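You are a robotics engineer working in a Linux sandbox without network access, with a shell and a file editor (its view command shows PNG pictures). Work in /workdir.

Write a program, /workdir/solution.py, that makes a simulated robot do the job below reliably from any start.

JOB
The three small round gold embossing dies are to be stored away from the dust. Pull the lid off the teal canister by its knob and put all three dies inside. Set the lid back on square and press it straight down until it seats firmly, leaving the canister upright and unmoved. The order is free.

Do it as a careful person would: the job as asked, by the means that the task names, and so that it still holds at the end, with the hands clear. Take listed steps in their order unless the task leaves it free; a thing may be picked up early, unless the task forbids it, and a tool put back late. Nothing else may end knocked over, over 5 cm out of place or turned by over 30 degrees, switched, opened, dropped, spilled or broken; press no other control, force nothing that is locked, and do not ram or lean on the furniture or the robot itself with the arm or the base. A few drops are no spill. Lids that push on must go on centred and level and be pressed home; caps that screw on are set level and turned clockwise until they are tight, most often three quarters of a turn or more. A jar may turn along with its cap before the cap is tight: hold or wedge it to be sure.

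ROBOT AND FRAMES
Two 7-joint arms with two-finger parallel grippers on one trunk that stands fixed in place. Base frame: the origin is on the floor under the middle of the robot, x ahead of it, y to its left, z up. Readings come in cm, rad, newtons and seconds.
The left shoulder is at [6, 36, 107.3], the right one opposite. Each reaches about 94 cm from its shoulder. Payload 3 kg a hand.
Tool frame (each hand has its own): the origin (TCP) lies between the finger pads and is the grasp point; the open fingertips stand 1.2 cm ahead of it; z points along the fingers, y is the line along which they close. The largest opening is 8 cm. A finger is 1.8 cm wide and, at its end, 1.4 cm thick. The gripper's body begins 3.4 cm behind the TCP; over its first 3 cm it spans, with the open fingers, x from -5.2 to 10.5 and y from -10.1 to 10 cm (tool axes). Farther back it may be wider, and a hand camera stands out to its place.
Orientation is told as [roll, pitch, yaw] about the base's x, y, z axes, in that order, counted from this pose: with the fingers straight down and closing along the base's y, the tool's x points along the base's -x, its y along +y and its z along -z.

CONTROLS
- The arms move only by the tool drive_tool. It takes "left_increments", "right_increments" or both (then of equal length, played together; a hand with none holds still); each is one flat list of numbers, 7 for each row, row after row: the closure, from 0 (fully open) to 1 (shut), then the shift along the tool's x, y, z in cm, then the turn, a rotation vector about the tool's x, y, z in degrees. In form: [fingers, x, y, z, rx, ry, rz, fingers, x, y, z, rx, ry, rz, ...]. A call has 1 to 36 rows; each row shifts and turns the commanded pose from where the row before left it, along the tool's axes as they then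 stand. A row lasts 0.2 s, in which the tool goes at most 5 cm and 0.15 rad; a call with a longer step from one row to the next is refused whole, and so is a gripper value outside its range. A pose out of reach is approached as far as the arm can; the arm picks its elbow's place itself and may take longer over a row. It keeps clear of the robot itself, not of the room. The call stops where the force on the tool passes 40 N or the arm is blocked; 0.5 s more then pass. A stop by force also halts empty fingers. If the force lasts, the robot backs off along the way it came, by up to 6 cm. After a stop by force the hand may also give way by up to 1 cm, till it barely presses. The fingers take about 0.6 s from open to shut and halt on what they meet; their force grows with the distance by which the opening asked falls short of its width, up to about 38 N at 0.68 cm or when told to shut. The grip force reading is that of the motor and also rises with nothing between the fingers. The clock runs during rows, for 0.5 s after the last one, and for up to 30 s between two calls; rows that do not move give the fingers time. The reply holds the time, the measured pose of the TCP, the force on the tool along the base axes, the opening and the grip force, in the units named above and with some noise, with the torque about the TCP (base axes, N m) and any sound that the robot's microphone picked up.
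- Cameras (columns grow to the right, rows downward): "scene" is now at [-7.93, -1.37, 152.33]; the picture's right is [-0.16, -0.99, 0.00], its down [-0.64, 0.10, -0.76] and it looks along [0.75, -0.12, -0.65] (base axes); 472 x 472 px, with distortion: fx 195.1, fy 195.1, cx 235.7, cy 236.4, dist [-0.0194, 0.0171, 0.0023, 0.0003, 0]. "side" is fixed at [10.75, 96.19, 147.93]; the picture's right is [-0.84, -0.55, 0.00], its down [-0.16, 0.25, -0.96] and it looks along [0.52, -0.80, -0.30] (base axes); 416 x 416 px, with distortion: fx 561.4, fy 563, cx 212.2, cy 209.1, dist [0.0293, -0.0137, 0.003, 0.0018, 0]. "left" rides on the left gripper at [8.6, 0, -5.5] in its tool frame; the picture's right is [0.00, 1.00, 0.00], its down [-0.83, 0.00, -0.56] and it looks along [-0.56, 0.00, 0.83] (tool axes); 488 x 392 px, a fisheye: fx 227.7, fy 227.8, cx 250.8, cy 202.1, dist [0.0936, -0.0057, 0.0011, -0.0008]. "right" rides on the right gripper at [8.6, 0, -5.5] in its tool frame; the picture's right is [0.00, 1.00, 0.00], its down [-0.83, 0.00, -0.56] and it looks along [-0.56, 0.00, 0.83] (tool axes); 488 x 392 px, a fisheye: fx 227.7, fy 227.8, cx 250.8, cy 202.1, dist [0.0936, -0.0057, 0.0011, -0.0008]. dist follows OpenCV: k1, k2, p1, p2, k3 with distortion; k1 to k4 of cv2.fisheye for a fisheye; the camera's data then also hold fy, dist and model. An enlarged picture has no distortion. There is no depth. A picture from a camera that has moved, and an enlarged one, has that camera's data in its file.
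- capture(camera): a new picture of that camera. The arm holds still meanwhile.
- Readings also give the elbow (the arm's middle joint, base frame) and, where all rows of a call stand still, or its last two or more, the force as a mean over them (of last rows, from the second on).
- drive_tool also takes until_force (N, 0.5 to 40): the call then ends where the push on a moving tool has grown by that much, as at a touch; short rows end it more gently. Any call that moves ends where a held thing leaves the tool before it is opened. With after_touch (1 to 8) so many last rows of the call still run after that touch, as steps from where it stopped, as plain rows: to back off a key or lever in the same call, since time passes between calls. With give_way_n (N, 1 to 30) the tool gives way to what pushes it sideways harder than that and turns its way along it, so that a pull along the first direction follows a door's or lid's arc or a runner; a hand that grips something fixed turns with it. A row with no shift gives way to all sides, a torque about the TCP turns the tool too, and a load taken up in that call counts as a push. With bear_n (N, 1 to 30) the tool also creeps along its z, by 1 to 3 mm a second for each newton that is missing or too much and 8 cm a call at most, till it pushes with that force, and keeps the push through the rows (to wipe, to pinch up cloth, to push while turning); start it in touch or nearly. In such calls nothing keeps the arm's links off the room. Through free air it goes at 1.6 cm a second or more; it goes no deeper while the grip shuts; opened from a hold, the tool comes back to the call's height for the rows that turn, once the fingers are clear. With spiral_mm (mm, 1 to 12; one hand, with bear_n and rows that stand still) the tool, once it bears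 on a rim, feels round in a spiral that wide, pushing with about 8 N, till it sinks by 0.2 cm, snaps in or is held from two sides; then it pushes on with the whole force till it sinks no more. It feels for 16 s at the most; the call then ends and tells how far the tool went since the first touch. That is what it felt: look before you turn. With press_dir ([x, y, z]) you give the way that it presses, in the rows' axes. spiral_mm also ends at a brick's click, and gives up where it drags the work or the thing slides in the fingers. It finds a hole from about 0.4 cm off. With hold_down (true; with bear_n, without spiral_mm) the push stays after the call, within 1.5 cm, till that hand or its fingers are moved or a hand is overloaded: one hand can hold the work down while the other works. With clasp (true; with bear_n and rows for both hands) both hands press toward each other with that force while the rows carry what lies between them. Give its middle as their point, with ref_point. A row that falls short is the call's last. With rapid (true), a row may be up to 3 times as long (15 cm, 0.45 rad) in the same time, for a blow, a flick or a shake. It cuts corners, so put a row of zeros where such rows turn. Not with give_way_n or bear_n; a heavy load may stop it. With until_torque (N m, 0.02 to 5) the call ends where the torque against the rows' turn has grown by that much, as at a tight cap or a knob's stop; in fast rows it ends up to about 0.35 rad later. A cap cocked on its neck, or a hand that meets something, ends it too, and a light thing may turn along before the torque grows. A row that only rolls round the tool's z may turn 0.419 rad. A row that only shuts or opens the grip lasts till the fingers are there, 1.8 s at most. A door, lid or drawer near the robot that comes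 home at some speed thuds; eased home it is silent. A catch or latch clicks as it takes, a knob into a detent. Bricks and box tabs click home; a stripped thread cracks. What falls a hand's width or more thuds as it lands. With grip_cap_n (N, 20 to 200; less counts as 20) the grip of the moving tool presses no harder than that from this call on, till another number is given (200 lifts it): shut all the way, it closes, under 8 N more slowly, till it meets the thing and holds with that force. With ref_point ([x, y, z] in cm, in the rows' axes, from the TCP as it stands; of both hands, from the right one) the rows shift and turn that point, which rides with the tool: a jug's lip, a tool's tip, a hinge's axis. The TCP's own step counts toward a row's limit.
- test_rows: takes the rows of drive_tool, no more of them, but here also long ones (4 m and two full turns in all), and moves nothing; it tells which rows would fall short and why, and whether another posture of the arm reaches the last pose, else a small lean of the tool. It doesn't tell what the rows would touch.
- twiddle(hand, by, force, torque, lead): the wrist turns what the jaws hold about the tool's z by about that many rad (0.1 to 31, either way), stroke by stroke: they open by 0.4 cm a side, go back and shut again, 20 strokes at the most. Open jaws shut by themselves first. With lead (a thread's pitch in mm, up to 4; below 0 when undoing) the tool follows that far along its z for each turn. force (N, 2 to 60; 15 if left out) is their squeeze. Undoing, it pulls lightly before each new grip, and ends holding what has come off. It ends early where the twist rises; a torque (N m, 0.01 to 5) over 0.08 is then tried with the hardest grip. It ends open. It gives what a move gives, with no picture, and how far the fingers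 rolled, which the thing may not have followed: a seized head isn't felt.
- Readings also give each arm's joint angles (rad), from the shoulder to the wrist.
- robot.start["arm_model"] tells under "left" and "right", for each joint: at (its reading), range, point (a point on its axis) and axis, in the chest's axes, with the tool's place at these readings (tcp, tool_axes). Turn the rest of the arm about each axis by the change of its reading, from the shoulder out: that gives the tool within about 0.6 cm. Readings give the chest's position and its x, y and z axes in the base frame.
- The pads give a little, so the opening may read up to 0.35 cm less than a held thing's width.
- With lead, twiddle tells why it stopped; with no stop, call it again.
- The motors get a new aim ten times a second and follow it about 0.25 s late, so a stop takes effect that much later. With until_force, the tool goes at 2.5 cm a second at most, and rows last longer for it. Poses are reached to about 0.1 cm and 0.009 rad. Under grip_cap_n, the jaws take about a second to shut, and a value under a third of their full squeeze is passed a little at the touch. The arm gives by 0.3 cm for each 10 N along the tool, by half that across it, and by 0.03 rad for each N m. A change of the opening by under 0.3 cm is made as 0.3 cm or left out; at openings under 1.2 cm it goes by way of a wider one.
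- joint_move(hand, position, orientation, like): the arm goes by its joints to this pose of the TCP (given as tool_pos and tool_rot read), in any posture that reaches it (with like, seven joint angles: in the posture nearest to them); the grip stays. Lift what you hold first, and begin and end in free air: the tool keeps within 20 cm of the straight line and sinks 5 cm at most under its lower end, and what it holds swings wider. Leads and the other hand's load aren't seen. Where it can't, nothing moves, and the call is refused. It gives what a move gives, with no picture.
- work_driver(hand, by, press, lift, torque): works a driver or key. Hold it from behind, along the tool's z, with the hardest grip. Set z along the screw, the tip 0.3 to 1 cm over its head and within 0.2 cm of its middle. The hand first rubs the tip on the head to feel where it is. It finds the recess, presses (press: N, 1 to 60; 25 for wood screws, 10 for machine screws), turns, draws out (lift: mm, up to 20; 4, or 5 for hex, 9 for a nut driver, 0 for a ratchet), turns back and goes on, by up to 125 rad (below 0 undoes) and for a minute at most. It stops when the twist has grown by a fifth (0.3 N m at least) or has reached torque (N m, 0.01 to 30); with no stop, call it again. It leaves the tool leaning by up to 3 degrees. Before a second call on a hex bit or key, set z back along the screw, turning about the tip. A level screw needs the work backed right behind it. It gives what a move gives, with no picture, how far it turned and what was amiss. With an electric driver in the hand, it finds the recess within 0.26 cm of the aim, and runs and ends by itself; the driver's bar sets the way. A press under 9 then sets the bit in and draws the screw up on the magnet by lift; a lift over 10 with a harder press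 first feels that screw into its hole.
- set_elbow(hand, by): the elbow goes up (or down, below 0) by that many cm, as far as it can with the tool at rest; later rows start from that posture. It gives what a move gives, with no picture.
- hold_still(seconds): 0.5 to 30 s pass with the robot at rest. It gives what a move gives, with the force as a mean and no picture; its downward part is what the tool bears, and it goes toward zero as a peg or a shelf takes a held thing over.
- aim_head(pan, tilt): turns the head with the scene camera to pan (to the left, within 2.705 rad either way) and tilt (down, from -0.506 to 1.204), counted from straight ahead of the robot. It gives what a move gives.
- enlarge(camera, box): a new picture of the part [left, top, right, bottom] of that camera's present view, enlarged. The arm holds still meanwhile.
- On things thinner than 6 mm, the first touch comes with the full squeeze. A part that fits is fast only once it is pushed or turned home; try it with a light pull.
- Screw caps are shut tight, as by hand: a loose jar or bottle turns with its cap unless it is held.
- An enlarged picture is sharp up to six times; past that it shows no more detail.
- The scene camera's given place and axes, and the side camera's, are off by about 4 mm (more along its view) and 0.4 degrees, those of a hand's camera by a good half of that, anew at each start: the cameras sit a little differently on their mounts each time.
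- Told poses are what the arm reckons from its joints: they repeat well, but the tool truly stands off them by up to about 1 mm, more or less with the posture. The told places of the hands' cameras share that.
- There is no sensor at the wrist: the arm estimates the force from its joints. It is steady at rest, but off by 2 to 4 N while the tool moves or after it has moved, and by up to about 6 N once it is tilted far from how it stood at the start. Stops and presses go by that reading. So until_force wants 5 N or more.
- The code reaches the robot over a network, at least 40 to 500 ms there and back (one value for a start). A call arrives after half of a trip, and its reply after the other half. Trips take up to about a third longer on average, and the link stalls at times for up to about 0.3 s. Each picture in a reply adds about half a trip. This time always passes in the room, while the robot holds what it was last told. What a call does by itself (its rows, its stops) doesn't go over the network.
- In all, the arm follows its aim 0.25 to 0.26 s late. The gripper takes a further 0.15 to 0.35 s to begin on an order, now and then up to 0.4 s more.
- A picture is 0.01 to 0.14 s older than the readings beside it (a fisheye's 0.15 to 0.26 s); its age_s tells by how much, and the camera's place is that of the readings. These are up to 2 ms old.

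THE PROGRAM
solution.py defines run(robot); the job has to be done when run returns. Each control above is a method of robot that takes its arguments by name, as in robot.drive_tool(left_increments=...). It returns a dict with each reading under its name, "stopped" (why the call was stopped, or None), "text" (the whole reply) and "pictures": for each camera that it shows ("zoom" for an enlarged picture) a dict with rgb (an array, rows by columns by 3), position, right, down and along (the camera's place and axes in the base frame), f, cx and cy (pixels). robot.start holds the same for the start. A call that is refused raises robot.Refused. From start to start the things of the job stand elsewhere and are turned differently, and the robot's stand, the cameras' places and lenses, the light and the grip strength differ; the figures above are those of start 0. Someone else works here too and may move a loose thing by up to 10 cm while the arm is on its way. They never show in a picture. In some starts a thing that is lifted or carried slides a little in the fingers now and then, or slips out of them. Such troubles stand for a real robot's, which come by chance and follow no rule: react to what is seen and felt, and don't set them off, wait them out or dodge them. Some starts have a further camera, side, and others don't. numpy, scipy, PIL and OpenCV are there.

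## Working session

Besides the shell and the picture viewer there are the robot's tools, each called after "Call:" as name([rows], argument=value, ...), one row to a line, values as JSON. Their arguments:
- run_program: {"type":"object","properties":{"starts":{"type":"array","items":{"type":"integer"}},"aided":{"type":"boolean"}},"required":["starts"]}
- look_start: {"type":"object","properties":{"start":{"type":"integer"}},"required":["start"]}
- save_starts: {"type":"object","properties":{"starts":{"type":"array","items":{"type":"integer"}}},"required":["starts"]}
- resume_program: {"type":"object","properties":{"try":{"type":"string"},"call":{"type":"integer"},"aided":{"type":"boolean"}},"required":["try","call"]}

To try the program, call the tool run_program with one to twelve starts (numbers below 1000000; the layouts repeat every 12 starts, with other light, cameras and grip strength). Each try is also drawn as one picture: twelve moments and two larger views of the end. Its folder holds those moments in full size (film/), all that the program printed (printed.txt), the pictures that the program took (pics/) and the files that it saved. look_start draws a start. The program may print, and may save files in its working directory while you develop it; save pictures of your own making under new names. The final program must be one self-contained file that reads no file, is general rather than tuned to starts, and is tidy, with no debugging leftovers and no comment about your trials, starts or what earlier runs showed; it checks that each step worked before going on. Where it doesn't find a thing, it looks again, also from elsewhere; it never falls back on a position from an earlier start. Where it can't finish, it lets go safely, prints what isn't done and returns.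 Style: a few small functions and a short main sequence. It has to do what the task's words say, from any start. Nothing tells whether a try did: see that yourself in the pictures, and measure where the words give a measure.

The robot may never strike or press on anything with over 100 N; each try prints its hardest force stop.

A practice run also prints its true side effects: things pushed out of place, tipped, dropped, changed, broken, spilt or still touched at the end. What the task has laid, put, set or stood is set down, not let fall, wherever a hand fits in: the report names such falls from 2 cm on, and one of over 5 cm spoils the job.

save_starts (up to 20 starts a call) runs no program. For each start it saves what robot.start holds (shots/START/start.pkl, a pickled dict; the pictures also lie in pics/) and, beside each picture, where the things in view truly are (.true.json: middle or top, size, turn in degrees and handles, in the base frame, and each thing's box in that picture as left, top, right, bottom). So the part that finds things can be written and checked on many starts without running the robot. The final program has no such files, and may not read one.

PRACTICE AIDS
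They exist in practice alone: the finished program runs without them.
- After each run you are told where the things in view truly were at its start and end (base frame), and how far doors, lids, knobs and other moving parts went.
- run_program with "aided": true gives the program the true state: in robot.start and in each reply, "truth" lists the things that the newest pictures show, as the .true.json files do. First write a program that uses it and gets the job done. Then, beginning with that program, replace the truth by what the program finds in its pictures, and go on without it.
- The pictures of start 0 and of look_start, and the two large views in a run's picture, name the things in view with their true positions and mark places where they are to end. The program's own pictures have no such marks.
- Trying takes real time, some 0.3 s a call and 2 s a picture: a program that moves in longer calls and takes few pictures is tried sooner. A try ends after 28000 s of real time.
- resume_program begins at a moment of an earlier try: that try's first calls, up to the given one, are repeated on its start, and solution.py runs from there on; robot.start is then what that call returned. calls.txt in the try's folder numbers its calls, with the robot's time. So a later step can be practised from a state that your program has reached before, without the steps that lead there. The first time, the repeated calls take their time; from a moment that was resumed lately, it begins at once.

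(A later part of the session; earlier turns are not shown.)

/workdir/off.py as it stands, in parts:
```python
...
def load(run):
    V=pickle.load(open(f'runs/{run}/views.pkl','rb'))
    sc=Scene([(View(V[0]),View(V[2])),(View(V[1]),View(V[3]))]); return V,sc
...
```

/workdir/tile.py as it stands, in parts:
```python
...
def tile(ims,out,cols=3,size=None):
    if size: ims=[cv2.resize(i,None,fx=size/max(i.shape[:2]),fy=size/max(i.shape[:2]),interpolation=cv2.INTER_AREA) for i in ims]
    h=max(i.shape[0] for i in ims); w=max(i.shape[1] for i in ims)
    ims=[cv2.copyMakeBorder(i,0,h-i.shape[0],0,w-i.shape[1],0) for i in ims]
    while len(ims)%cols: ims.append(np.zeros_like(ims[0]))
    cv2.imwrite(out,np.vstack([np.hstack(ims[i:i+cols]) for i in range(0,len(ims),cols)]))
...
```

Call:
run_program(starts=[100,101,102,103,104,105,106,107,108,109,110,111])

```text
start 100: the program ran to its end; ended at 263 s after 150 calls; force stops 0; side effects: none; picture: runs/026_start100/film.png
truly, at the start (base frame, cm): canister middle [77.2, -11.8, 97.3], turned -90.0 degrees; embossing die middle [73.9, 8.8, 91.3], turned 3.0 degrees; embossing die middle [60.6, -20.7, 91.3], turned 23.0 degrees; embossing die middle [64.9, -7.5, 91.3], turned 84.0 degrees; lid middle [76.3, -11.8, 104.8], turned -90.0 degrees; blank tag middle [63.0, -37.0, 90.4], turned -92.0 degrees; blank tag middle [63.0, -37.0, 90.1], turned -87.0 degrees; blank tag middle [63.0, -43.8, 90.4], turned -91.0 degrees; blank tag middle [63.0, -43.8, 90.1], turned -92.0 degrees; gift card board middle [71.0, 23.0, 91.0], turned -95.0 degrees
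truly, at the end (base frame, cm): canister middle [76.9, -12.3, 97.3], turned -93.0 degrees; embossing die middle [74.4, -13.9, 91.9], turned -76.0 degrees; embossing die middle [76.8, -9.9, 92.2], turned -157.0 degrees; embossing die middle [78.8, -15.0, 92.4], turned -80.0 degrees; blank tag middle [63.0, -37.0, 90.4], turned -92.0 degrees; blank tag middle [63.0, -37.0, 90.1], turned -87.0 degrees; blank tag middle [63.0, -43.8, 90.4], turned -91.0 degrees; blank tag middle [63.0, -43.8, 90.1], turned -92.0 degrees; lid middle [76.1, -12.3, 104.8], turned -90.0 degrees; blank tag middle [63.0, -50.6, 90.4], turned -89.0 degrees; blank tag middle [63.0, -50.6, 90.1], turned -93.0 degrees; gift card board middle [71.0, 23.0, 91.0], turned -95.0 degrees; gift card board middle [71.0, 23.0, 90.7], turned -90.0 degrees; gift card board middle [71.0, 22.7, 90.4], turned -87.0 degrees; gift card board middle [71.0, 22.8, 90.1], turned -86.0 degrees; blank tag middle [63.0, -57.4, 90.4], turned -91.0 degrees
truly, parts that move: tag punch lever turns from 0 (shut) to 70 (open) degrees: -0 at the start, -0 to -0 on the way, -0 at the end; hot embosser lever turns from 0 (shut) to 90 (open) degrees: -0 at the start, -0 to -0 on the way, -0 at the end; hot embosser ram slides from -2 (shut) to 41 (open) mm: -0 at the start, -0 to -0 on the way, -0 at the end; hot embosser switch turns from 0 (shut) to 48 (open) degrees: -0 at the start, -0 to -0 on the way, -0 at the end; top grey drawer cabinet drawer slides from 0 (shut) to 315 (open) mm: 0 at the start, 0 to 0 on the way, 0 at the end; tag punch ram slides from -2 (shut) to 23 (open) mm: -0 at the start, -0 to -0 on the way, -0 at the end; second grey drawer cabinet drawer slides from 0 (shut) to 315 (open) mm: 0 at the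 start, 0 to 0 on the way, 0 at the end; top blue drawer cabinet drawer slides from 0 (shut) to 315 (open) mm: 0 at the start, 0 to 0 on the way, 0 at the end
store_dies: the load slipped out of the fingers
store_dies: the load slipped out of the fingers
store_dies: the load slipped out of the fingers
store_dies: the load slipped out of the fingers

start 101: the program ran to its end; ended at 180 s after 103 calls; force stops 0; side effects: none; picture: runs/026_start101/film.png
truly, at the start (base frame, cm): canister middle [77.2, -11.8, 97.3], turned -90.0 degrees; embossing die middle [71.0, 11.7, 91.3], turned 4.0 degrees; embossing die middle [61.9, -13.5, 91.3], turned 112.0 degrees; embossing die middle [61.3, 3.4, 91.3], turned 175.0 degrees; lid middle [76.3, -11.8, 104.8], turned -90.0 degrees; hot embosser lever middle [93.4, -12.2, 119.3], turned to -0.0 degrees (shut 0.0, open 90.0); blank tag middle [63.0, -37.0, 90.4], turned -92.0 degrees; blank tag middle [63.0, -37.0, 90.1], turned -87.0 degrees; blank tag middle [63.0, -43.8, 90.4], turned -91.0 degrees; blank tag middle [63.0, -43.8, 90.1], turned -92.0 degrees
truly, at the end (base frame, cm): canister middle [77.2, -11.9, 97.3], turned -90.0 degrees; embossing die middle [76.1, -14.4, 93.1], turned -36.0 degrees; embossing die middle [74.9, -11.8, 91.9], turned 126.0 degrees; embossing die middle [78.9, -11.6, 92.4], turned 19.0 degrees; blank tag middle [63.0, -37.0, 90.4], turned -92.0 degrees; blank tag middle [63.0, -37.0, 90.1], turned -87.0 degrees; blank tag middle [63.0, -43.8, 90.4], turned -91.0 degrees; blank tag middle [63.0, -43.8, 90.1], turned -92.0 degrees; lid middle [76.3, -11.9, 104.8], turned -91.0 degrees; blank tag middle [63.0, -50.6, 90.4], turned -89.0 degrees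; blank tag middle [63.0, -50.6, 90.1], turned -93.0 degrees; gift card board middle [71.0, 23.0, 91.0], turned -95.0 degrees; gift card board middle [71.0, 23.0, 90.7], turned -90.0 degrees; gift card board middle [71.0, 22.7, 90.4], turned -87.0 degrees; gift card board middle [71.0, 22.8, 90.1], turned -86.0 degrees; blank tag middle [63.0, -57.4, 90.4], turned -91.0 degrees
truly, parts that move: hot embosser lever turns from 0 (shut) to 90 (open) degrees: -0 at the start, -0 to -0 on the way, -0 at the end; tag punch lever turns from 0 (shut) to 70 (open) degrees: -0 at the start, -0 to -0 on the way, -0 at the end; hot embosser ram slides from -2 (shut) to 41 (open) mm: -0 at the start, -0 to -0 on the way, -0 at the end; hot embosser switch turns from 0 (shut) to 48 (open) degrees: -0 at the start, -0 to -0 on the way, -0 at the end; top grey drawer cabinet drawer slides from 0 (shut) to 315 (open) mm: 0 at the start, 0 to 0 on the way, 0 at the end; tag punch ram slides from -2 (shut) to 23 (open) mm: -0 at the start, -0 to -0 on the way, -0 at the end; second grey drawer cabinet drawer slides from 0 (shut) to 315 (open) mm: 0 at the start, 0 to 0 on the way, 0 at the end; top blue drawer cabinet drawer slides from 0 (shut) to 315 (open) mm: 0 at the start, 0 to 0 on the way, 0 at the end

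start 102: the program ran to its end; ended at 248 s after 127 calls; force stops 0; side effects: none; picture: runs/026_start102/film.png
truly, at the start (base frame, cm): canister middle [82.2, -1.8, 97.3], turned -90.0 degrees; embossing die middle [75.2, 22.5, 91.3], turned -170.0 degrees; embossing die middle [64.9, -8.9, 91.3], turned -135.0 degrees; embossing die middle [73.2, 13.2, 91.3], turned -1.0 degrees; lid middle [81.3, -1.8, 104.8], turned -90.0 degrees; blank tag middle [68.0, -27.0, 90.4], turned -92.0 degrees; blank tag middle [68.0, -27.0, 90.1], turned -87.0 degrees; blank tag middle [68.0, -33.8, 90.4], turned -91.0 degrees; blank tag middle [68.0, -33.8, 90.1], turned -92.0 degrees
truly, at the end (base frame, cm): canister middle [82.1, -2.2, 97.3], turned -92.0 degrees; embossing die middle [82.3, -5.0, 92.2], turned -176.0 degrees; embossing die middle [80.3, -0.5, 92.0], turned -153.0 degrees; embossing die middle [83.4, -0.9, 92.4], turned 179.0 degrees; blank tag middle [68.0, -33.8, 90.4], turned -91.0 degrees; blank tag middle [68.0, -33.8, 90.1], turned -92.0 degrees; blank tag middle [68.0, -40.6, 90.4], turned -89.0 degrees; blank tag middle [68.0, -27.0, 90.4], turned -92.0 degrees; blank tag middle [68.0, -40.6, 90.1], turned -93.0 degrees; blank tag middle [68.0, -27.0, 90.1], turned -87.0 degrees; blank tag middle [68.0, -47.4, 90.4], turned -91.0 degrees; blank tag middle [68.0, -47.4, 90.1], turned -87.0 degrees; gift card board middle [76.0, 33.0, 91.0], turned -95.0 degrees; gift card board middle [76.0, 32.9, 90.7], turned -90.0 degrees; gift card board middle [76.0, 32.7, 90.4], turned -87.0 degrees; gift card board middle [76.0, 32.8, 90.1], turned -86.0 degrees
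truly, parts that move: hot embosser lever turns from 0 (shut) to 90 (open) degrees: -0 at the start, -0 to -0 on the way, -0 at the end; hot embosser ram slides from -2 (shut) to 41 (open) mm: -0 at the start, -0 to -0 on the way, -0 at the end; hot embosser switch turns from 0 (shut) to 48 (open) degrees: -0 at the start, -0 to -0 on the way, -0 at the end; top grey drawer cabinet drawer slides from 0 (shut) to 315 (open) mm: 0 at the start, 0 to 0 on the way, 0 at the end; tag punch ram slides from -2 (shut) to 23 (open) mm: -0 at the start, -0 to -0 on the way, -0 at the end; tag punch lever turns from 0 (shut) to 70 (open) degrees: -0 at the start, -0 to -0 on the way, -0 at the end; second grey drawer cabinet drawer slides from 0 (shut) to 315 (open) mm: 0 at the start, 0 to 0 on the way, 0 at the end; top blue drawer cabinet drawer slides from 0 (shut) to 315 (open) mm: 0 at the start, 0 to 0 on the way, 0 at the end
store_dies: the load slipped out of the fingers
store_dies: the load slipped out of the fingers

start 103: the program ran to its end; ended at 206 s after 113 calls; force stops 0; side effects: none; picture: runs/026_start103/film.png
truly, at the start (base frame, cm): canister middle [72.2, 3.2, 97.3], turned -90.0 degrees; embossing die middle [67.8, 16.0, 91.3], turned -12.0 degrees; embossing die middle [61.5, -16.2, 91.3], turned -111.0 degrees; embossing die middle [57.9, 5.7, 91.3], turned 70.0 degrees; lid middle [71.3, 3.2, 104.8], turned -90.0 degrees; blank tag middle [58.0, -22.0, 90.4], turned -92.0 degrees; blank tag middle [58.0, -22.0, 90.1], turned -87.0 degrees; blank tag middle [58.0, -28.8, 90.4], turned -91.0 degrees; blank tag middle [58.0, -28.8, 90.1], turned -92.0 degrees; gift card board middle [66.0, 38.0, 91.0], turned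 -95.0 degrees; gift card board middle [66.0, 38.0, 90.7], turned -90.0 degrees; gift card board middle [66.0, 37.7, 90.4], turned -87.0 degrees; blank tag middle [58.0, -35.6, 90.4], turned -89.0 degrees; gift card board middle [66.0, 37.8, 90.1], turned -86.0 degrees; blank tag middle [58.0, -35.6, 90.1], turned -93.0 degrees; hot embosser lever middle [88.4, 2.8, 119.3], turned to -0.0 degrees (shut 0.0, open 90.0)
truly, at the end (base frame, cm): canister middle [71.6, 3.2, 97.2], turned -91.0 degrees; embossing die middle [72.5, 0.6, 92.3], turned -56.0 degrees; embossing die middle [69.3, 3.0, 91.9], turned -169.0 degrees; embossing die middle [71.5, 5.0, 92.2], turned 14.0 degrees; blank tag middle [58.0, -35.6, 90.4], turned -89.0 degrees; blank tag middle [58.0, -35.6, 90.1], turned -93.0 degrees; blank tag middle [58.0, -28.8, 90.4], turned -91.0 degrees; blank tag middle [58.0, -28.8, 90.1], turned -92.0 degrees; blank tag middle [58.0, -42.4, 90.4], turned -91.0 degrees; tag punch lever middle [84.8, -45.2, 112.2], turned to -0.0 degrees (shut 0.0, open 70.0); blank tag middle [58.0, -42.4, 90.1], turned -87.0 degrees; gift card board middle [66.0, 38.0, 91.0], turned -95.0 degrees; blank tag middle [58.0, -22.0, 90.4], turned -92.0 degrees; gift card board middle [66.0, 38.0, 90.7], turned -90.0 degrees; blank tag middle [58.0, -22.0, 90.1], turned -87.0 degrees; gift card board middle [66.0, 37.7, 90.4], turned -87.0 degrees
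truly, parts that move: hot embosser lever turns from 0 (shut) to 90 (open) degrees: -0 at the start, -0 to -0 on the way, -0 at the end; tag punch lever turns from 0 (shut) to 70 (open) degrees: -0 at the start, -0 to -0 on the way, -0 at the end; tag punch ram slides from -2 (shut) to 23 (open) mm: -0 at the start, -0 to -0 on the way, -0 at the end; hot embosser ram slides from -2 (shut) to 41 (open) mm: -0 at the start, -0 to -0 on the way, -0 at the end; hot embosser switch turns from 0 (shut) to 48 (open) degrees: -0 at the start, -0 to -0 on the way, -0 at the end; top grey drawer cabinet drawer slides from 0 (shut) to 315 (open) mm: 0 at the start, 0 to 0 on the way, 0 at the end; top blue drawer cabinet drawer slides from 0 (shut) to 315 (open) mm: 0 at the start, 0 to 0 on the way, 0 at the end; second blue drawer cabinet drawer slides from 0 (shut) to 315 (open) mm: 0 at the start, 0 to 0 on the way, 0 at the end
store_dies: the die is not where it was

start 104: the program ran to its end; ended at 259 s after 127 calls; force stops 0; side effects: none; picture: runs/026_start104/film.png
truly, at the start (base frame, cm): canister middle [77.2, -16.8, 97.3], turned -90.0 degrees; embossing die middle [69.4, -3.8, 91.3], turned -173.0 degrees; embossing die middle [57.6, -23.7, 91.3], turned 94.0 degrees; embossing die middle [61.9, -11.3, 91.3], turned -63.0 degrees; lid middle [76.3, -16.8, 104.8], turned -90.0 degrees
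truly, at the end (base frame, cm): canister middle [77.0, -16.7, 97.3], turned -90.0 degrees; embossing die middle [77.9, -14.5, 92.3], turned 27.0 degrees; embossing die middle [76.4, -19.5, 93.1], turned 70.0 degrees; embossing die middle [74.7, -17.3, 91.9], turned -33.0 degrees; lid middle [76.2, -16.7, 104.8], turned -91.0 degrees; blank tag middle [63.0, -42.0, 90.4], turned -92.0 degrees; blank tag middle [63.0, -42.0, 90.1], turned -87.0 degrees; blank tag middle [63.0, -48.8, 90.4], turned -91.0 degrees; blank tag middle [63.0, -48.8, 90.1], turned -92.0 degrees; gift card board middle [71.0, 18.0, 91.0], turned -95.0 degrees; blank tag middle [63.0, -55.6, 90.4], turned -89.0 degrees; gift card board middle [71.0, 18.0, 90.7], turned -90.0 degrees; blank tag middle [63.0, -55.6, 90.1], turned -93.0 degrees; gift card board middle [71.0, 17.7, 90.4], turned -87.0 degrees; gift card board middle [71.0, 17.8, 90.1], turned -86.0 degrees
truly, parts that move: moisture meter on button slides from 0 (shut) to 4 (open) mm: -0 at the start, -0 to -0 on the way, -0 at the end; hot embosser lever turns from 0 (shut) to 90 (open) degrees: -0 at the start, -0 to -0 on the way, -0 at the end; hot embosser ram slides from -2 (shut) to 41 (open) mm: -0 at the start, -0 to -0 on the way, -0 at the end; hot embosser switch turns from 0 (shut) to 48 (open) degrees: -0 at the start, -0 to -0 on the way, -0 at the end; top grey drawer cabinet drawer slides from 0 (shut) to 315 (open) mm: 0 at the start, 0 to 0 on the way, 0 at the end; tag punch ram slides from -2 (shut) to 23 (open) mm: -0 at the start, -0 to -0 on the way, -0 at the end; tag punch lever turns from 0 (shut) to 70 (open) degrees: -0 at the start, -0 to -0 on the way, -0 at the end; second grey drawer cabinet drawer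 slides from 0 (shut) to 315 (open) mm: 0 at the start, 0 to 0 on the way, 0 at the end
store_dies: the load slipped out of the fingers
store_dies: the load slipped out of the fingers

start 105: the program ran to its end; ended at 198 s after 103 calls; force stops 0; side effects: none; picture: runs/026_start105/film.png
truly, at the start (base frame, cm): canister middle [82.2, -1.8, 97.3], turned -90.0 degrees; embossing die middle [77.4, 21.5, 91.3], turned -105.0 degrees; embossing die middle [70.9, -8.9, 91.3], turned -99.0 degrees; embossing die middle [65.7, 12.9, 91.3], turned -110.0 degrees; lid middle [81.3, -1.8, 104.8], turned -90.0 degrees; blank tag middle [68.0, -27.0, 90.4], turned -92.0 degrees; blank tag middle [68.0, -27.0, 90.1], turned -87.0 degrees; gift card board middle [76.0, 33.0, 91.0], turned -95.0 degrees; blank tag middle [68.0, -33.8, 90.4], turned -91.0 degrees; gift card board middle [76.0, 32.9, 90.7], turned -90.0 degrees; blank tag middle [68.0, -33.8, 90.1], turned -92.0 degrees; gift card board middle [76.0, 32.7, 90.4], turned -87.0 degrees; gift card board middle [76.0, 32.8, 90.1], turned -86.0 degrees; blank tag middle [68.0, -40.6, 90.4], turned -89.0 degrees; blank tag middle [68.0, -40.6, 90.1], turned -93.0 degrees
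truly, at the end (base frame, cm): canister middle [81.5, -1.9, 97.2], turned -90.0 degrees; embossing die middle [81.4, -5.3, 92.2], turned -164.0 degrees; embossing die middle [82.8, 0.0, 92.3], turned -167.0 degrees; embossing die middle [79.2, -1.6, 91.9], turned -100.0 degrees; blank tag middle [68.0, -33.8, 90.4], turned -91.0 degrees; blank tag middle [68.0, -33.8, 90.1], turned -92.0 degrees; blank tag middle [68.0, -40.6, 90.4], turned -89.0 degrees; blank tag middle [68.0, -27.0, 90.4], turned -92.0 degrees; blank tag middle [68.0, -40.6, 90.1], turned -93.0 degrees; blank tag middle [68.0, -27.0, 90.1], turned -87.0 degrees; blank tag middle [68.0, -47.4, 90.4], turned -91.0 degrees; blank tag middle [68.0, -47.4, 90.1], turned -87.0 degrees; gift card board middle [76.0, 33.0, 91.0], turned -95.0 degrees; gift card board middle [76.0, 32.9, 90.7], turned -90.0 degrees; gift card board middle [76.0, 32.7, 90.4], turned -87.0 degrees; gift card board middle [76.0, 32.8, 90.1], turned -86.0 degrees
truly, parts that move: hot embosser lever turns from 0 (shut) to 90 (open) degrees: -0 at the start, -0 to -0 on the way, -0 at the end; hot embosser ram slides from -2 (shut) to 41 (open) mm: -0 at the start, -0 to -0 on the way, -0 at the end; hot embosser switch turns from 0 (shut) to 48 (open) degrees: -0 at the start, -0 to -0 on the way, -0 at the end; top grey drawer cabinet drawer slides from 0 (shut) to 315 (open) mm: 0 at the start, 0 to 0 on the way, 0 at the end; tag punch ram slides from -2 (shut) to 23 (open) mm: -0 at the start, -0 to -0 on the way, -0 at the end; tag punch lever turns from 0 (shut) to 70 (open) degrees: -0 at the start, -0 to -0 on the way, -0 at the end; top blue drawer cabinet drawer slides from 0 (shut) to 315 (open) mm: 0 at the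 start, 0 to 0 on the way, 0 at the end; second blue drawer cabinet drawer slides from 0 (shut) to 315 (open) mm: 0 at the start, 0 to 0 on the way, 0 at the end

start 106: the program ran to its end; ended at 218 s after 122 calls; force stops 0; side effects: none; picture: runs/026_start106/film.png
truly, at the start (base frame, cm): canister middle [72.2, 3.2, 97.3], turned -90.0 degrees; embossing die middle [67.0, 16.7, 91.3], turned 147.0 degrees; embossing die middle [53.9, -12.5, 91.3], turned -40.0 degrees; embossing die middle [61.1, 7.9, 91.3], turned 15.0 degrees
truly, at the end (base frame, cm): canister middle [71.7, 3.3, 97.3], turned -90.0 degrees; embossing die middle [74.4, 3.2, 92.5], turned 70.0 degrees; embossing die middle [69.4, 3.3, 91.9], turned -38.0 degrees; embossing die middle [71.0, 6.1, 92.8], turned 26.0 degrees; blank tag middle [58.0, -35.6, 90.4], turned -89.0 degrees; blank tag middle [58.0, -35.6, 90.1], turned -93.0 degrees; blank tag middle [58.0, -28.8, 90.4], turned -91.0 degrees; blank tag middle [58.0, -28.8, 90.1], turned -92.0 degrees; blank tag middle [58.0, -42.4, 90.4], turned -91.0 degrees; tag punch lever middle [84.8, -45.2, 112.2], turned to -0.0 degrees (shut 0.0, open 70.0); blank tag middle [58.0, -42.4, 90.1], turned -87.0 degrees; gift card board middle [66.0, 38.0, 91.0], turned -95.0 degrees; gift card board middle [66.0, 38.0, 90.7], turned -90.0 degrees; blank tag middle [58.0, -22.0, 90.4], turned -92.0 degrees; gift card board middle [66.0, 37.7, 90.4], turned -87.0 degrees; blank tag middle [58.0, -22.0, 90.1], turned -87.0 degrees
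truly, parts that move: tag punch lever turns from 0 (shut) to 70 (open) degrees: -0 at the start, -0 to -0 on the way, -0 at the end; tag punch ram slides from -2 (shut) to 23 (open) mm: -0 at the start, -0 to -0 on the way, -0 at the end; hot embosser lever turns from 0 (shut) to 90 (open) degrees: -0 at the start, -0 to -0 on the way, -0 at the end; hot embosser ram slides from -2 (shut) to 41 (open) mm: -0 at the start, -0 to -0 on the way, -0 at the end; hot embosser switch turns from 0 (shut) to 48 (open) degrees: -0 at the start, -0 to -0 on the way, -0 at the end; top grey drawer cabinet drawer slides from 0 (shut) to 315 (open) mm: 0 at the start, 0 to 0 on the way, 0 at the end; second grey drawer cabinet drawer slides from 0 (shut) to 315 (open) mm: 0 at the start, 0 to 0 on the way, 0 at the end; top blue drawer cabinet drawer slides from 0 (shut) to 315 (open) mm: 0 at the start, 0 to 0 on the way, 0 at the end
open_canister: the load slipped out of the fingers
store_dies: the load slipped out of the fingers
store_dies: the die is not where it was

start 107: the program ran to its end; ended at 176 s after 103 calls; force stops 0; side effects: none; picture: runs/026_start107/film.png
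truly, at the start (base frame, cm): canister middle [82.2, -6.8, 97.3], turned -90.0 degrees; embossing die middle [75.5, 18.1, 91.3], turned -69.0 degrees; embossing die middle [70.1, -12.8, 91.3], turned 95.0 degrees; embossing die middle [62.2, 8.5, 91.3], turned 171.0 degrees
truly, at the end (base frame, cm): canister middle [81.3, -6.9, 97.2], turned -90.0 degrees; embossing die middle [78.8, -8.5, 93.8], turned -106.0 degrees; embossing die middle [82.2, -7.6, 92.3], turned 126.0 degrees; embossing die middle [78.9, -7.1, 91.9], turned 148.0 degrees; blank tag middle [68.0, -32.0, 90.4], turned -92.0 degrees; blank tag middle [68.0, -32.0, 90.1], turned -87.0 degrees; blank tag middle [68.0, -38.8, 90.4], turned -91.0 degrees; blank tag middle [68.0, -38.8, 90.1], turned -92.0 degrees; blank tag middle [68.0, -45.6, 90.4], turned -89.0 degrees; blank tag middle [68.0, -45.6, 90.1], turned -93.0 degrees; gift card board middle [76.0, 28.0, 91.0], turned -95.0 degrees; gift card board middle [76.0, 27.9, 90.7], turned -90.0 degrees; blank tag middle [68.0, -52.4, 90.4], turned -91.0 degrees; gift card board middle [76.0, 27.7, 90.4], turned -87.0 degrees; blank tag middle [68.0, -52.4, 90.1], turned -87.0 degrees; gift card board middle [76.0, 27.8, 90.1], turned -86.0 degrees
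truly, parts that move: hot embosser lever turns from 0 (shut) to 90 (open) degrees: -0 at the start, -0 to -0 on the way, -0 at the end; hot embosser ram slides from -2 (shut) to 41 (open) mm: -0 at the start, -0 to -0 on the way, -0 at the end; hot embosser switch turns from 0 (shut) to 48 (open) degrees: -0 at the start, -0 to -0 on the way, -0 at the end; top grey drawer cabinet drawer slides from 0 (shut) to 315 (open) mm: 0 at the start, 0 to 0 on the way, 0 at the end; tag punch ram slides from -2 (shut) to 23 (open) mm: -0 at the start, -0 to -0 on the way, -0 at the end; tag punch lever turns from 0 (shut) to 70 (open) degrees: -0 at the start, -0 to -0 on the way, -0 at the end; top blue drawer cabinet drawer slides from 0 (shut) to 315 (open) mm: 0 at the start, 0 to 0 on the way, 0 at the end; second blue drawer cabinet drawer slides from 0 (shut) to 315 (open) mm: 0 at the start, 0 to 0 on the way, 0 at the end

start 108: the program ran to its end; ended at 231 s after 118 calls; force stops 0; side effects: none; picture: runs/026_start108/film.png
truly, at the start (base frame, cm): canister middle [82.2, -1.8, 97.3], turned -90.0 degrees; embossing die middle [87.5, 20.9, 91.3], turned -124.0 degrees; embossing die middle [68.6, -6.1, 91.3], turned 124.0 degrees; embossing die middle [74.9, 16.5, 91.3], turned 125.0 degrees; lid middle [81.3, -1.8, 104.8], turned -90.0 degrees; gift card board middle [76.0, 33.0, 91.0], turned -95.0 degrees; gift card board middle [76.0, 32.9, 90.7], turned -90.0 degrees; gift card board middle [76.0, 32.7, 90.4], turned -87.0 degrees; gift card board middle [76.0, 32.8, 90.1], turned -86.0 degrees; blank tag middle [68.0, -27.0, 90.4], turned -92.0 degrees; blank tag middle [68.0, -27.0, 90.1], turned -87.0 degrees;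 hot embosser lever middle [98.4, -2.2, 119.3], turned to -0.0 degrees (shut 0.0, open 90.0)
truly, at the end (base frame, cm): canister middle [82.1, -1.8, 97.3], turned -90.0 degrees; embossing die middle [83.8, -3.5, 92.4], turned -52.0 degrees; embossing die middle [80.8, 0.5, 92.0], turned 136.0 degrees; embossing die middle [80.3, -3.5, 92.0], turned 151.0 degrees; blank tag middle [68.0, -33.8, 90.4], turned -91.0 degrees; blank tag middle [68.0, -33.8, 90.1], turned -92.0 degrees; blank tag middle [68.0, -27.0, 90.4], turned -92.0 degrees; blank tag middle [68.0, -40.6, 90.4], turned -89.0 degrees; blank tag middle [68.0, -27.0, 90.1], turned -87.0 degrees; blank tag middle [68.0, -40.6, 90.1], turned -93.0 degrees; blank tag middle [68.0, -47.4, 90.4], turned -91.0 degrees; blank tag middle [68.0, -47.4, 90.1], turned -87.0 degrees; gift card board middle [76.0, 33.0, 91.0], turned -95.0 degrees; gift card board middle [76.0, 32.9, 90.7], turned -90.0 degrees; gift card board middle [76.0, 32.7, 90.4], turned -87.0 degrees; gift card board middle [76.0, 32.8, 90.1], turned -86.0 degrees
truly, parts that move: hot embosser lever turns from 0 (shut) to 90 (open) degrees: -0 at the start, -0 to -0 on the way, -0 at the end; hot embosser ram slides from -2 (shut) to 41 (open) mm: -0 at the start, -0 to -0 on the way, -0 at the end; hot embosser switch turns from 0 (shut) to 48 (open) degrees: -0 at the start, -0 to -0 on the way, -0 at the end; top grey drawer cabinet drawer slides from 0 (shut) to 315 (open) mm: 0 at the start, 0 to 0 on the way, 0 at the end; tag punch ram slides from -2 (shut) to 23 (open) mm: -0 at the start, -0 to -0 on the way, -0 at the end; tag punch lever turns from 0 (shut) to 70 (open) degrees: -0 at the start, -0 to -0 on the way, -0 at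 the end; top blue drawer cabinet drawer slides from 0 (shut) to 315 (open) mm: 0 at the start, 0 to 0 on the way, 0 at the end; second blue drawer cabinet drawer slides from 0 (shut) to 315 (open) mm: 0 at the start, 0 to 0 on the way, 0 at the end
store_dies: the die is not where it was

start 109: the program ran to its end; ended at 231 s after 115 calls; force stops 0; side effects: none; picture: runs/026_start109/film.png
truly, at the start (base frame, cm): canister middle [72.2, -6.8, 97.3], turned -90.0 degrees; embossing die middle [66.6, 9.0, 91.3], turned 174.0 degrees; embossing die middle [58.1, -17.6, 91.3], turned -106.0 degrees; embossing die middle [55.1, 3.4, 91.3], turned -150.0 degrees; gift card board middle [66.0, 28.0, 91.0], turned -95.0 degrees; lid middle [71.3, -6.8, 104.8], turned -90.0 degrees; gift card board middle [66.0, 28.0, 90.7], turned -90.0 degrees; gift card board middle [66.0, 27.7, 90.4], turned -87.0 degrees; gift card board middle [66.0, 27.8, 90.1], turned -86.0 degrees; hot embosser lever middle [88.4, -7.2, 119.3], turned to -0.0 degrees (shut 0.0, open 90.0); blank tag middle [58.0, -32.0, 90.4], turned -92.0 degrees; blank tag middle [58.0, -32.0, 90.1], turned -87.0 degrees; blank tag middle [58.0, -38.8, 90.4], turned -91.0 degrees
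truly, at the end (base frame, cm): canister middle [72.0, -6.8, 97.3], turned -90.0 degrees; embossing die middle [71.0, -9.4, 93.1], turned -139.0 degrees; embossing die middle [69.7, -6.9, 91.9], turned -99.0 degrees; embossing die middle [75.2, -6.2, 92.6], turned -26.0 degrees; blank tag middle [58.0, -32.0, 90.4], turned -92.0 degrees; blank tag middle [58.0, -32.0, 90.1], turned -87.0 degrees; blank tag middle [58.0, -38.8, 90.4], turned -91.0 degrees; blank tag middle [58.0, -38.8, 90.1], turned -92.0 degrees; blank tag middle [58.0, -45.6, 90.4], turned -89.0 degrees; gift card board middle [66.0, 28.0, 91.0], turned -95.0 degrees; blank tag middle [58.0, -45.6, 90.1], turned -93.0 degrees; gift card board middle [66.0, 28.0, 90.7], turned -90.0 degrees; gift card board middle [66.0, 27.7, 90.4], turned -87.0 degrees; gift card board middle [66.0, 27.8, 90.1], turned -86.0 degrees; lid middle [71.1, -6.8, 104.8], turned -77.0 degrees; blank tag middle [58.0, -52.4, 90.4], turned -91.0 degrees
truly, parts that move: hot embosser lever turns from 0 (shut) to 90 (open) degrees: -0 at the start, -0 to -0 on the way, -0 at the end; tag punch lever turns from 0 (shut) to 70 (open) degrees: -0 at the start, -0 to -0 on the way, -0 at the end; tag punch ram slides from -2 (shut) to 23 (open) mm: -0 at the start, -0 to -0 on the way, -0 at the end; hot embosser ram slides from -2 (shut) to 41 (open) mm: -0 at the start, -0 to -0 on the way, -0 at the end; hot embosser switch turns from 0 (shut) to 48 (open) degrees: -0 at the start, -0 to -0 on the way, -0 at the end; top grey drawer cabinet drawer slides from 0 (shut) to 315 (open) mm: 0 at the start, 0 to 0 on the way, 0 at the end; second grey drawer cabinet drawer slides from 0 (shut) to 315 (open) mm: 0 at the start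, 0 to 0 on the way, 0 at the end; top blue drawer cabinet drawer slides from 0 (shut) to 315 (open) mm: 0 at the start, 0 to 0 on the way, 0 at the end
close_canister: the load slipped out of the fingers

start 110: the program ran to its end; ended at 176 s after 103 calls; force stops 0; side effects: none; picture: runs/026_start110/film.png
truly, at the start (base frame, cm): canister middle [72.2, -11.8, 97.3], turned -90.0 degrees; embossing die middle [74.0, 2.4, 91.3], turned -179.0 degrees; embossing die middle [60.6, -19.3, 91.3], turned -66.0 degrees; embossing die middle [57.2, -1.2, 91.3], turned 160.0 degrees; lid middle [71.3, -11.8, 104.8], turned -90.0 degrees; hot embosser lever middle [88.4, -12.2, 119.3], turned to -0.0 degrees (shut 0.0, open 90.0); blank tag middle [58.0, -37.0, 90.4], turned -92.0 degrees; blank tag middle [58.0, -37.0, 90.1], turned -87.0 degrees; blank tag middle [58.0, -43.8, 90.4], turned -91.0 degrees; blank tag middle [58.0, -43.8, 90.1], turned -92.0 degrees; hot embosser switch middle [82.7, -28.0, 93.2], turned to -0.0 degrees (shut 0.0, open 48.0); tag punch lever middle [84.8, -60.2, 112.2], turned to -0.0 degrees (shut 0.0, open 70.0); blank tag middle [58.0, -50.6, 90.4], turned -89.0 degrees; tag punch ram middle [85.0, -55.0, 103.7], slid to -0.0 (shut -0.2, open 2.3); blank tag middle [58.0, -50.6, 90.1], turned -93.0 degrees; hot embosser ram middle [88.0, -7.0, 102.6], slid to -0.0 (shut -0.2, open 4.1)
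truly, at the end (base frame, cm): canister middle [72.2, -11.6, 97.3], turned -90.0 degrees; embossing die middle [74.1, -12.4, 93.1], turned -31.0 degrees; embossing die middle [71.3, -9.6, 92.1], turned -144.0 degrees; embossing die middle [70.0, -12.3, 91.9], turned -168.0 degrees; blank tag middle [58.0, -37.0, 90.4], turned -92.0 degrees; blank tag middle [58.0, -37.0, 90.1], turned -87.0 degrees; lid middle [71.3, -11.6, 104.8], turned -89.0 degrees; blank tag middle [58.0, -43.8, 90.4], turned -91.0 degrees; blank tag middle [58.0, -43.8, 90.1], turned -92.0 degrees; gift card board middle [66.0, 23.0, 91.0], turned -95.0 degrees; gift card board middle [66.0, 23.0, 90.7], turned -90.0 degrees; gift card board middle [66.0, 22.7, 90.4], turned -87.0 degrees; blank tag middle [58.0, -50.6, 90.4], turned -89.0 degrees; gift card board middle [66.0, 22.8, 90.1], turned -86.0 degrees; blank tag middle [58.0, -50.6, 90.1], turned -93.0 degrees; hot embosser lever middle [88.4, -12.2, 119.3], turned to -0.0 degrees (shut 0.0, open 90.0)
truly, parts that move: hot embosser lever turns from 0 (shut) to 90 (open) degrees: -0 at the start, -0 to -0 on the way, -0 at the end; hot embosser switch turns from 0 (shut) to 48 (open) degrees: -0 at the start, -0 to -0 on the way, -0 at the end; tag punch lever turns from 0 (shut) to 70 (open) degrees: -0 at the start, -0 to -0 on the way, -0 at the end; tag punch ram slides from -2 (shut) to 23 (open) mm: -0 at the start, -0 to -0 on the way, -0 at the end; hot embosser ram slides from -2 (shut) to 41 (open) mm: -0 at the start, -0 to -0 on the way, -0 at the end; moisture meter on button slides from 0 (shut) to 4 (open) mm: -0 at the start, -0 to -0 on the way, -0 at the end; top grey drawer cabinet drawer slides from 0 (shut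) to 315 (open) mm: 0 at the start, 0 to 0 on the way, 0 at the end; top blue drawer cabinet drawer slides from 0 (shut) to 315 (open) mm: 0 at the start, 0 to 0 on the way, 0 at the end

start 111: the program ran to its end; ended at 181 s after 103 calls; force stops 0; side effects: none; picture: runs/026_start111/film.png
truly, at the start (base frame, cm): canister middle [77.2, 3.2, 97.3], turned -90.0 degrees; embossing die middle [73.1, 17.7, 91.3], turned -161.0 degrees; embossing die middle [62.3, -15.5, 91.3], turned 126.0 degrees; embossing die middle [61.9, 10.3, 91.3], turned 177.0 degrees; lid middle [76.3, 3.2, 104.8], turned -90.0 degrees; blank tag middle [63.0, -22.0, 90.4], turned -92.0 degrees; blank tag middle [63.0, -22.0, 90.1], turned -87.0 degrees; blank tag middle [63.0, -28.8, 90.4], turned -91.0 degrees; blank tag middle [63.0, -28.8, 90.1], turned -92.0 degrees; blank tag middle [63.0, -35.6, 90.4], turned -89.0 degrees; blank tag middle [63.0, -35.6, 90.1], turned -93.0 degrees; hot embosser lever middle [93.4, 2.8, 119.3], turned to -0.0 degrees (shut 0.0, open 90.0); blank tag middle [63.0, -42.4, 90.4], turned -91.0 degrees; tag punch lever middle [89.8, -45.2, 112.2], turned to -0.0 degrees (shut 0.0, open 70.0); blank tag middle [63.0, -42.4, 90.1], turned -87.0 degrees
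truly, at the end (base frame, cm): canister middle [77.2, 3.1, 97.3], turned -91.0 degrees; embossing die middle [75.5, 5.1, 92.6], turned -94.0 degrees; embossing die middle [79.8, 4.5, 92.5], turned 52.0 degrees; embossing die middle [76.0, 1.3, 92.1], turned -175.0 degrees; blank tag middle [63.0, -35.6, 90.4], turned -89.0 degrees; blank tag middle [63.0, -35.6, 90.1], turned -93.0 degrees; blank tag middle [63.0, -28.8, 90.4], turned -91.0 degrees; blank tag middle [63.0, -28.8, 90.1], turned -92.0 degrees; blank tag middle [63.0, -42.4, 90.4], turned -91.0 degrees; blank tag middle [63.0, -42.4, 90.1], turned -87.0 degrees; blank tag middle [63.0, -22.0, 90.4], turned -92.0 degrees; blank tag middle [63.0, -22.0, 90.1], turned -87.0 degrees; gift card board middle [71.0, 38.0, 91.0], turned -95.0 degrees; gift card board middle [71.0, 37.9, 90.7], turned -90.0 degrees; gift card board middle [71.0, 37.7, 90.4], turned -87.0 degrees; gift card board middle [71.0, 37.8, 90.1], turned -86.0 degrees
truly, parts that move: hot embosser lever turns from 0 (shut) to 90 (open) degrees: -0 at the start, -0 to -0 on the way, -0 at the end; tag punch lever turns from 0 (shut) to 70 (open) degrees: -0 at the start, -0 to -0 on the way, -0 at the end; hot embosser ram slides from -2 (shut) to 41 (open) mm: -0 at the start, -0 to -0 on the way, -0 at the end; hot embosser switch turns from 0 (shut) to 48 (open) degrees: -0 at the start, -0 to -0 on the way, -0 at the end; top grey drawer cabinet drawer slides from 0 (shut) to 315 (open) mm: 0 at the start, 0 to 0 on the way, 0 at the end; tag punch ram slides from -2 (shut) to 23 (open) mm: -0 at the start, -0 to -0 on the way, -0 at the end; top blue drawer cabinet drawer slides from 0 (shut) to 315 (open) mm: 0 at the start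, 0 to 0 on the way, 0 at the end; second grey drawer cabinet drawer slides from 0 (shut) to 315 (open) mm: 0 at the start, 0 to 0 on the way, 0 at the end
open_canister: the load slipped out of the fingers
```

```bash
cd /workdir && python3 summ.py 026 | sed 's/[lr]G z[0-9.]* //g; s/the load slipped out of the fingers/slip/; s/ :: {}//; s/row [0-9]* //g' | tr -d '\n' | sed 's/026_/\n/g; s/   */ /g' | cut -c1-520; echo; ls runs/026_start107/film | tr '\n' ' '; cat tile.py; python3 - <<'E'
import pickle,glob
from main import *
from tile import tile
ims=[]
for d in sorted(glob.glob('runs/026_*')):
    V=pickle.load(open(d+'/views.pkl','rb')); v=[v for v in V if 'press_lid' in v['where']][-1]
    ims.append(np.ascontiguousarray(v['rgb'][20:300,100:400,::-1]))
tile(ims,'v/a.png',6,220)
E
```

```text
00_0s.png 01_15s.png 02_32s.png 03_43s.png 04_59s.png 05_70s.png 06_95s.png 07_110s.png 08_128s.png 09_145s.png 10_164s.png 11_176s.png import cv2,sys,numpy as np
def tile(ims,out,cols=3,size=None):
    if size: ims=[cv2.resize(i,None,fx=size/max(i.shape[:2]),fy=size/max(i.shape[:2]),interpolation=cv2.INTER_AREA) for i in ims]
    h=max(i.shape[0] for i in ims); w=max(i.shape[1] for i in ims)
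    ims=[cv2.copyMakeBorder(i,0,h-i.shape[0],0,w-i.shape[1],0) for i in ims]
    while len(ims)%cols: ims.append(np.zeros_like(ims[0]))
    cv2.imwrite(out,np.vstack([np.hstack(ims[i:i+cols]) for i in range(0,len(ims),cols)]))
if __name__=='__main__':
    out,cols,size=sys.argv[1],int(sys.argv[2]),int(sys.argv[3])
    ims=[]
    for f in sys.argv[4:]:
        i=cv2.imread(f); cv2.putText(i,f.split('/')[-1][:-4],(3,16),0,.55,(0,255,255),1); ims.append(i)
    tile(ims,out,cols,size or None)Traceback (most recent call last):
  File "/workdir/summ.py", line 28, in <module>
    for d in sorted(glob.glob(f'runs/{a}*')): show(d)
                                              ~~~~^^^
  File "/workdir/summ.py", line 9, in show
    pend=False; out.append('{'+' '.join(f"{t[0]}{np.round(t[1]).astype(int).tolist()}/{t[2]}".replace(' ','') for t in truth if t[0]!='ter')+'}')
                                                                                                                       ^^^^^
TypeError: 'NoneType' object is not iterable
```

View /workdir/v/a.png

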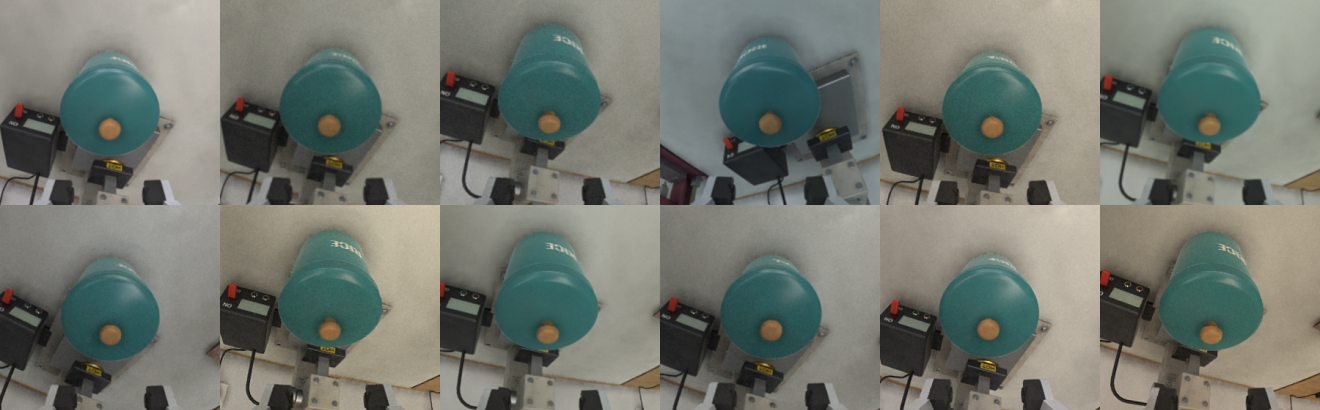

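```bash
cd /workdir && sed -i "s/for t in truth if t\[0\]!='ter'/for t in truth or [] if t[0]!='ter'/" summ.py && python3 summ.py 026 | sed 's/[lr]G z[0-9.]* w[0-9.]*//g; s/the load slipped out of the fingers/slip/; s/ :: {}//; s/row [0-9]* //g; s/store_dies: //; s/\.0//g' | tr -d '\n' | sed 's/026_/\n/g; s/   */ /g' | cut -c1-400; echo; python3 - <<'E'
import pickle,glob
from main import *
from tile import tile
ims=[]
for d in ['runs/026_start107','runs/026_start100']:
    V=pickle.load(open(d+'/views.pkl','rb'))
    for v in [v for v in V if 'canister_stays' in v['where']][-2:]: ims.append(np.ascontiguousarray(v['rgb'][...,::-1]))
tile(ims,'v/a.png',4,330)
E
```

```text
start100 148 calls 262.5s: #17:pop #22:touch F3 #35:SLIP @[61, -21, 104] slip #65:SLIP @[72, 8, 102] slip #77:thud, SLIP @[68, 7, 112] slip #106:SLIP @[63, -7, 105] slip #144:touch F3 #145:snap
start101 101 calls 179.8s: #17:pop #22:touch F1 #97:snap, touch F2
start102 125 calls 247.5s: #17:pop #22:touch F2 #53:thud, SLIP @[75, 22, 111] slip #65:SLIP @[73, 13, 110] slip #121:touch F2 #122:snap
start103 111 calls 205.2s: #17:pop #22:touch F1 the die is not where it was #107:snap, touch F3
start104 125 calls 257.9s: #17:pop #22:touch F1 #36:thud, SLIP @[70, -19, 112] slip #83:SLIP @[66, -22, 101] slip #121:snap, touch F1
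start105 101 calls 196.9s: #17:pop #22:touch F1 #41:thud #97:snap, touch F2
start106 120 calls 217.3s: #17:pop #20:thud, SLIP @[74, -22, 112] open_canister: slip #51:SLIP @[67, 16, 106] slip the die is not where it was #116:touch F2 #117:snap
start107 101 calls 176s: #17:pop #22:touch F1 #41:thud #97:snap, touch F1
start108 116 calls 229.5s: #16:pop #22:touch F3 #41:thud the die is not where it was #112:snap, touch F2
start109 113 calls 229.7s: #17:pop #22:touch F2 #91:SLIP @[74, -30, 99] close_canister: slip #109:snap, touch F3
start110 101 calls 175.4s: #17:pop #22:touch F1 #97:snap, touch F3
start111 101 calls 180.5s: #17:pop #21:SLIP @[78, -22, 96] open_canister: slip #97:snap, touch F3
```

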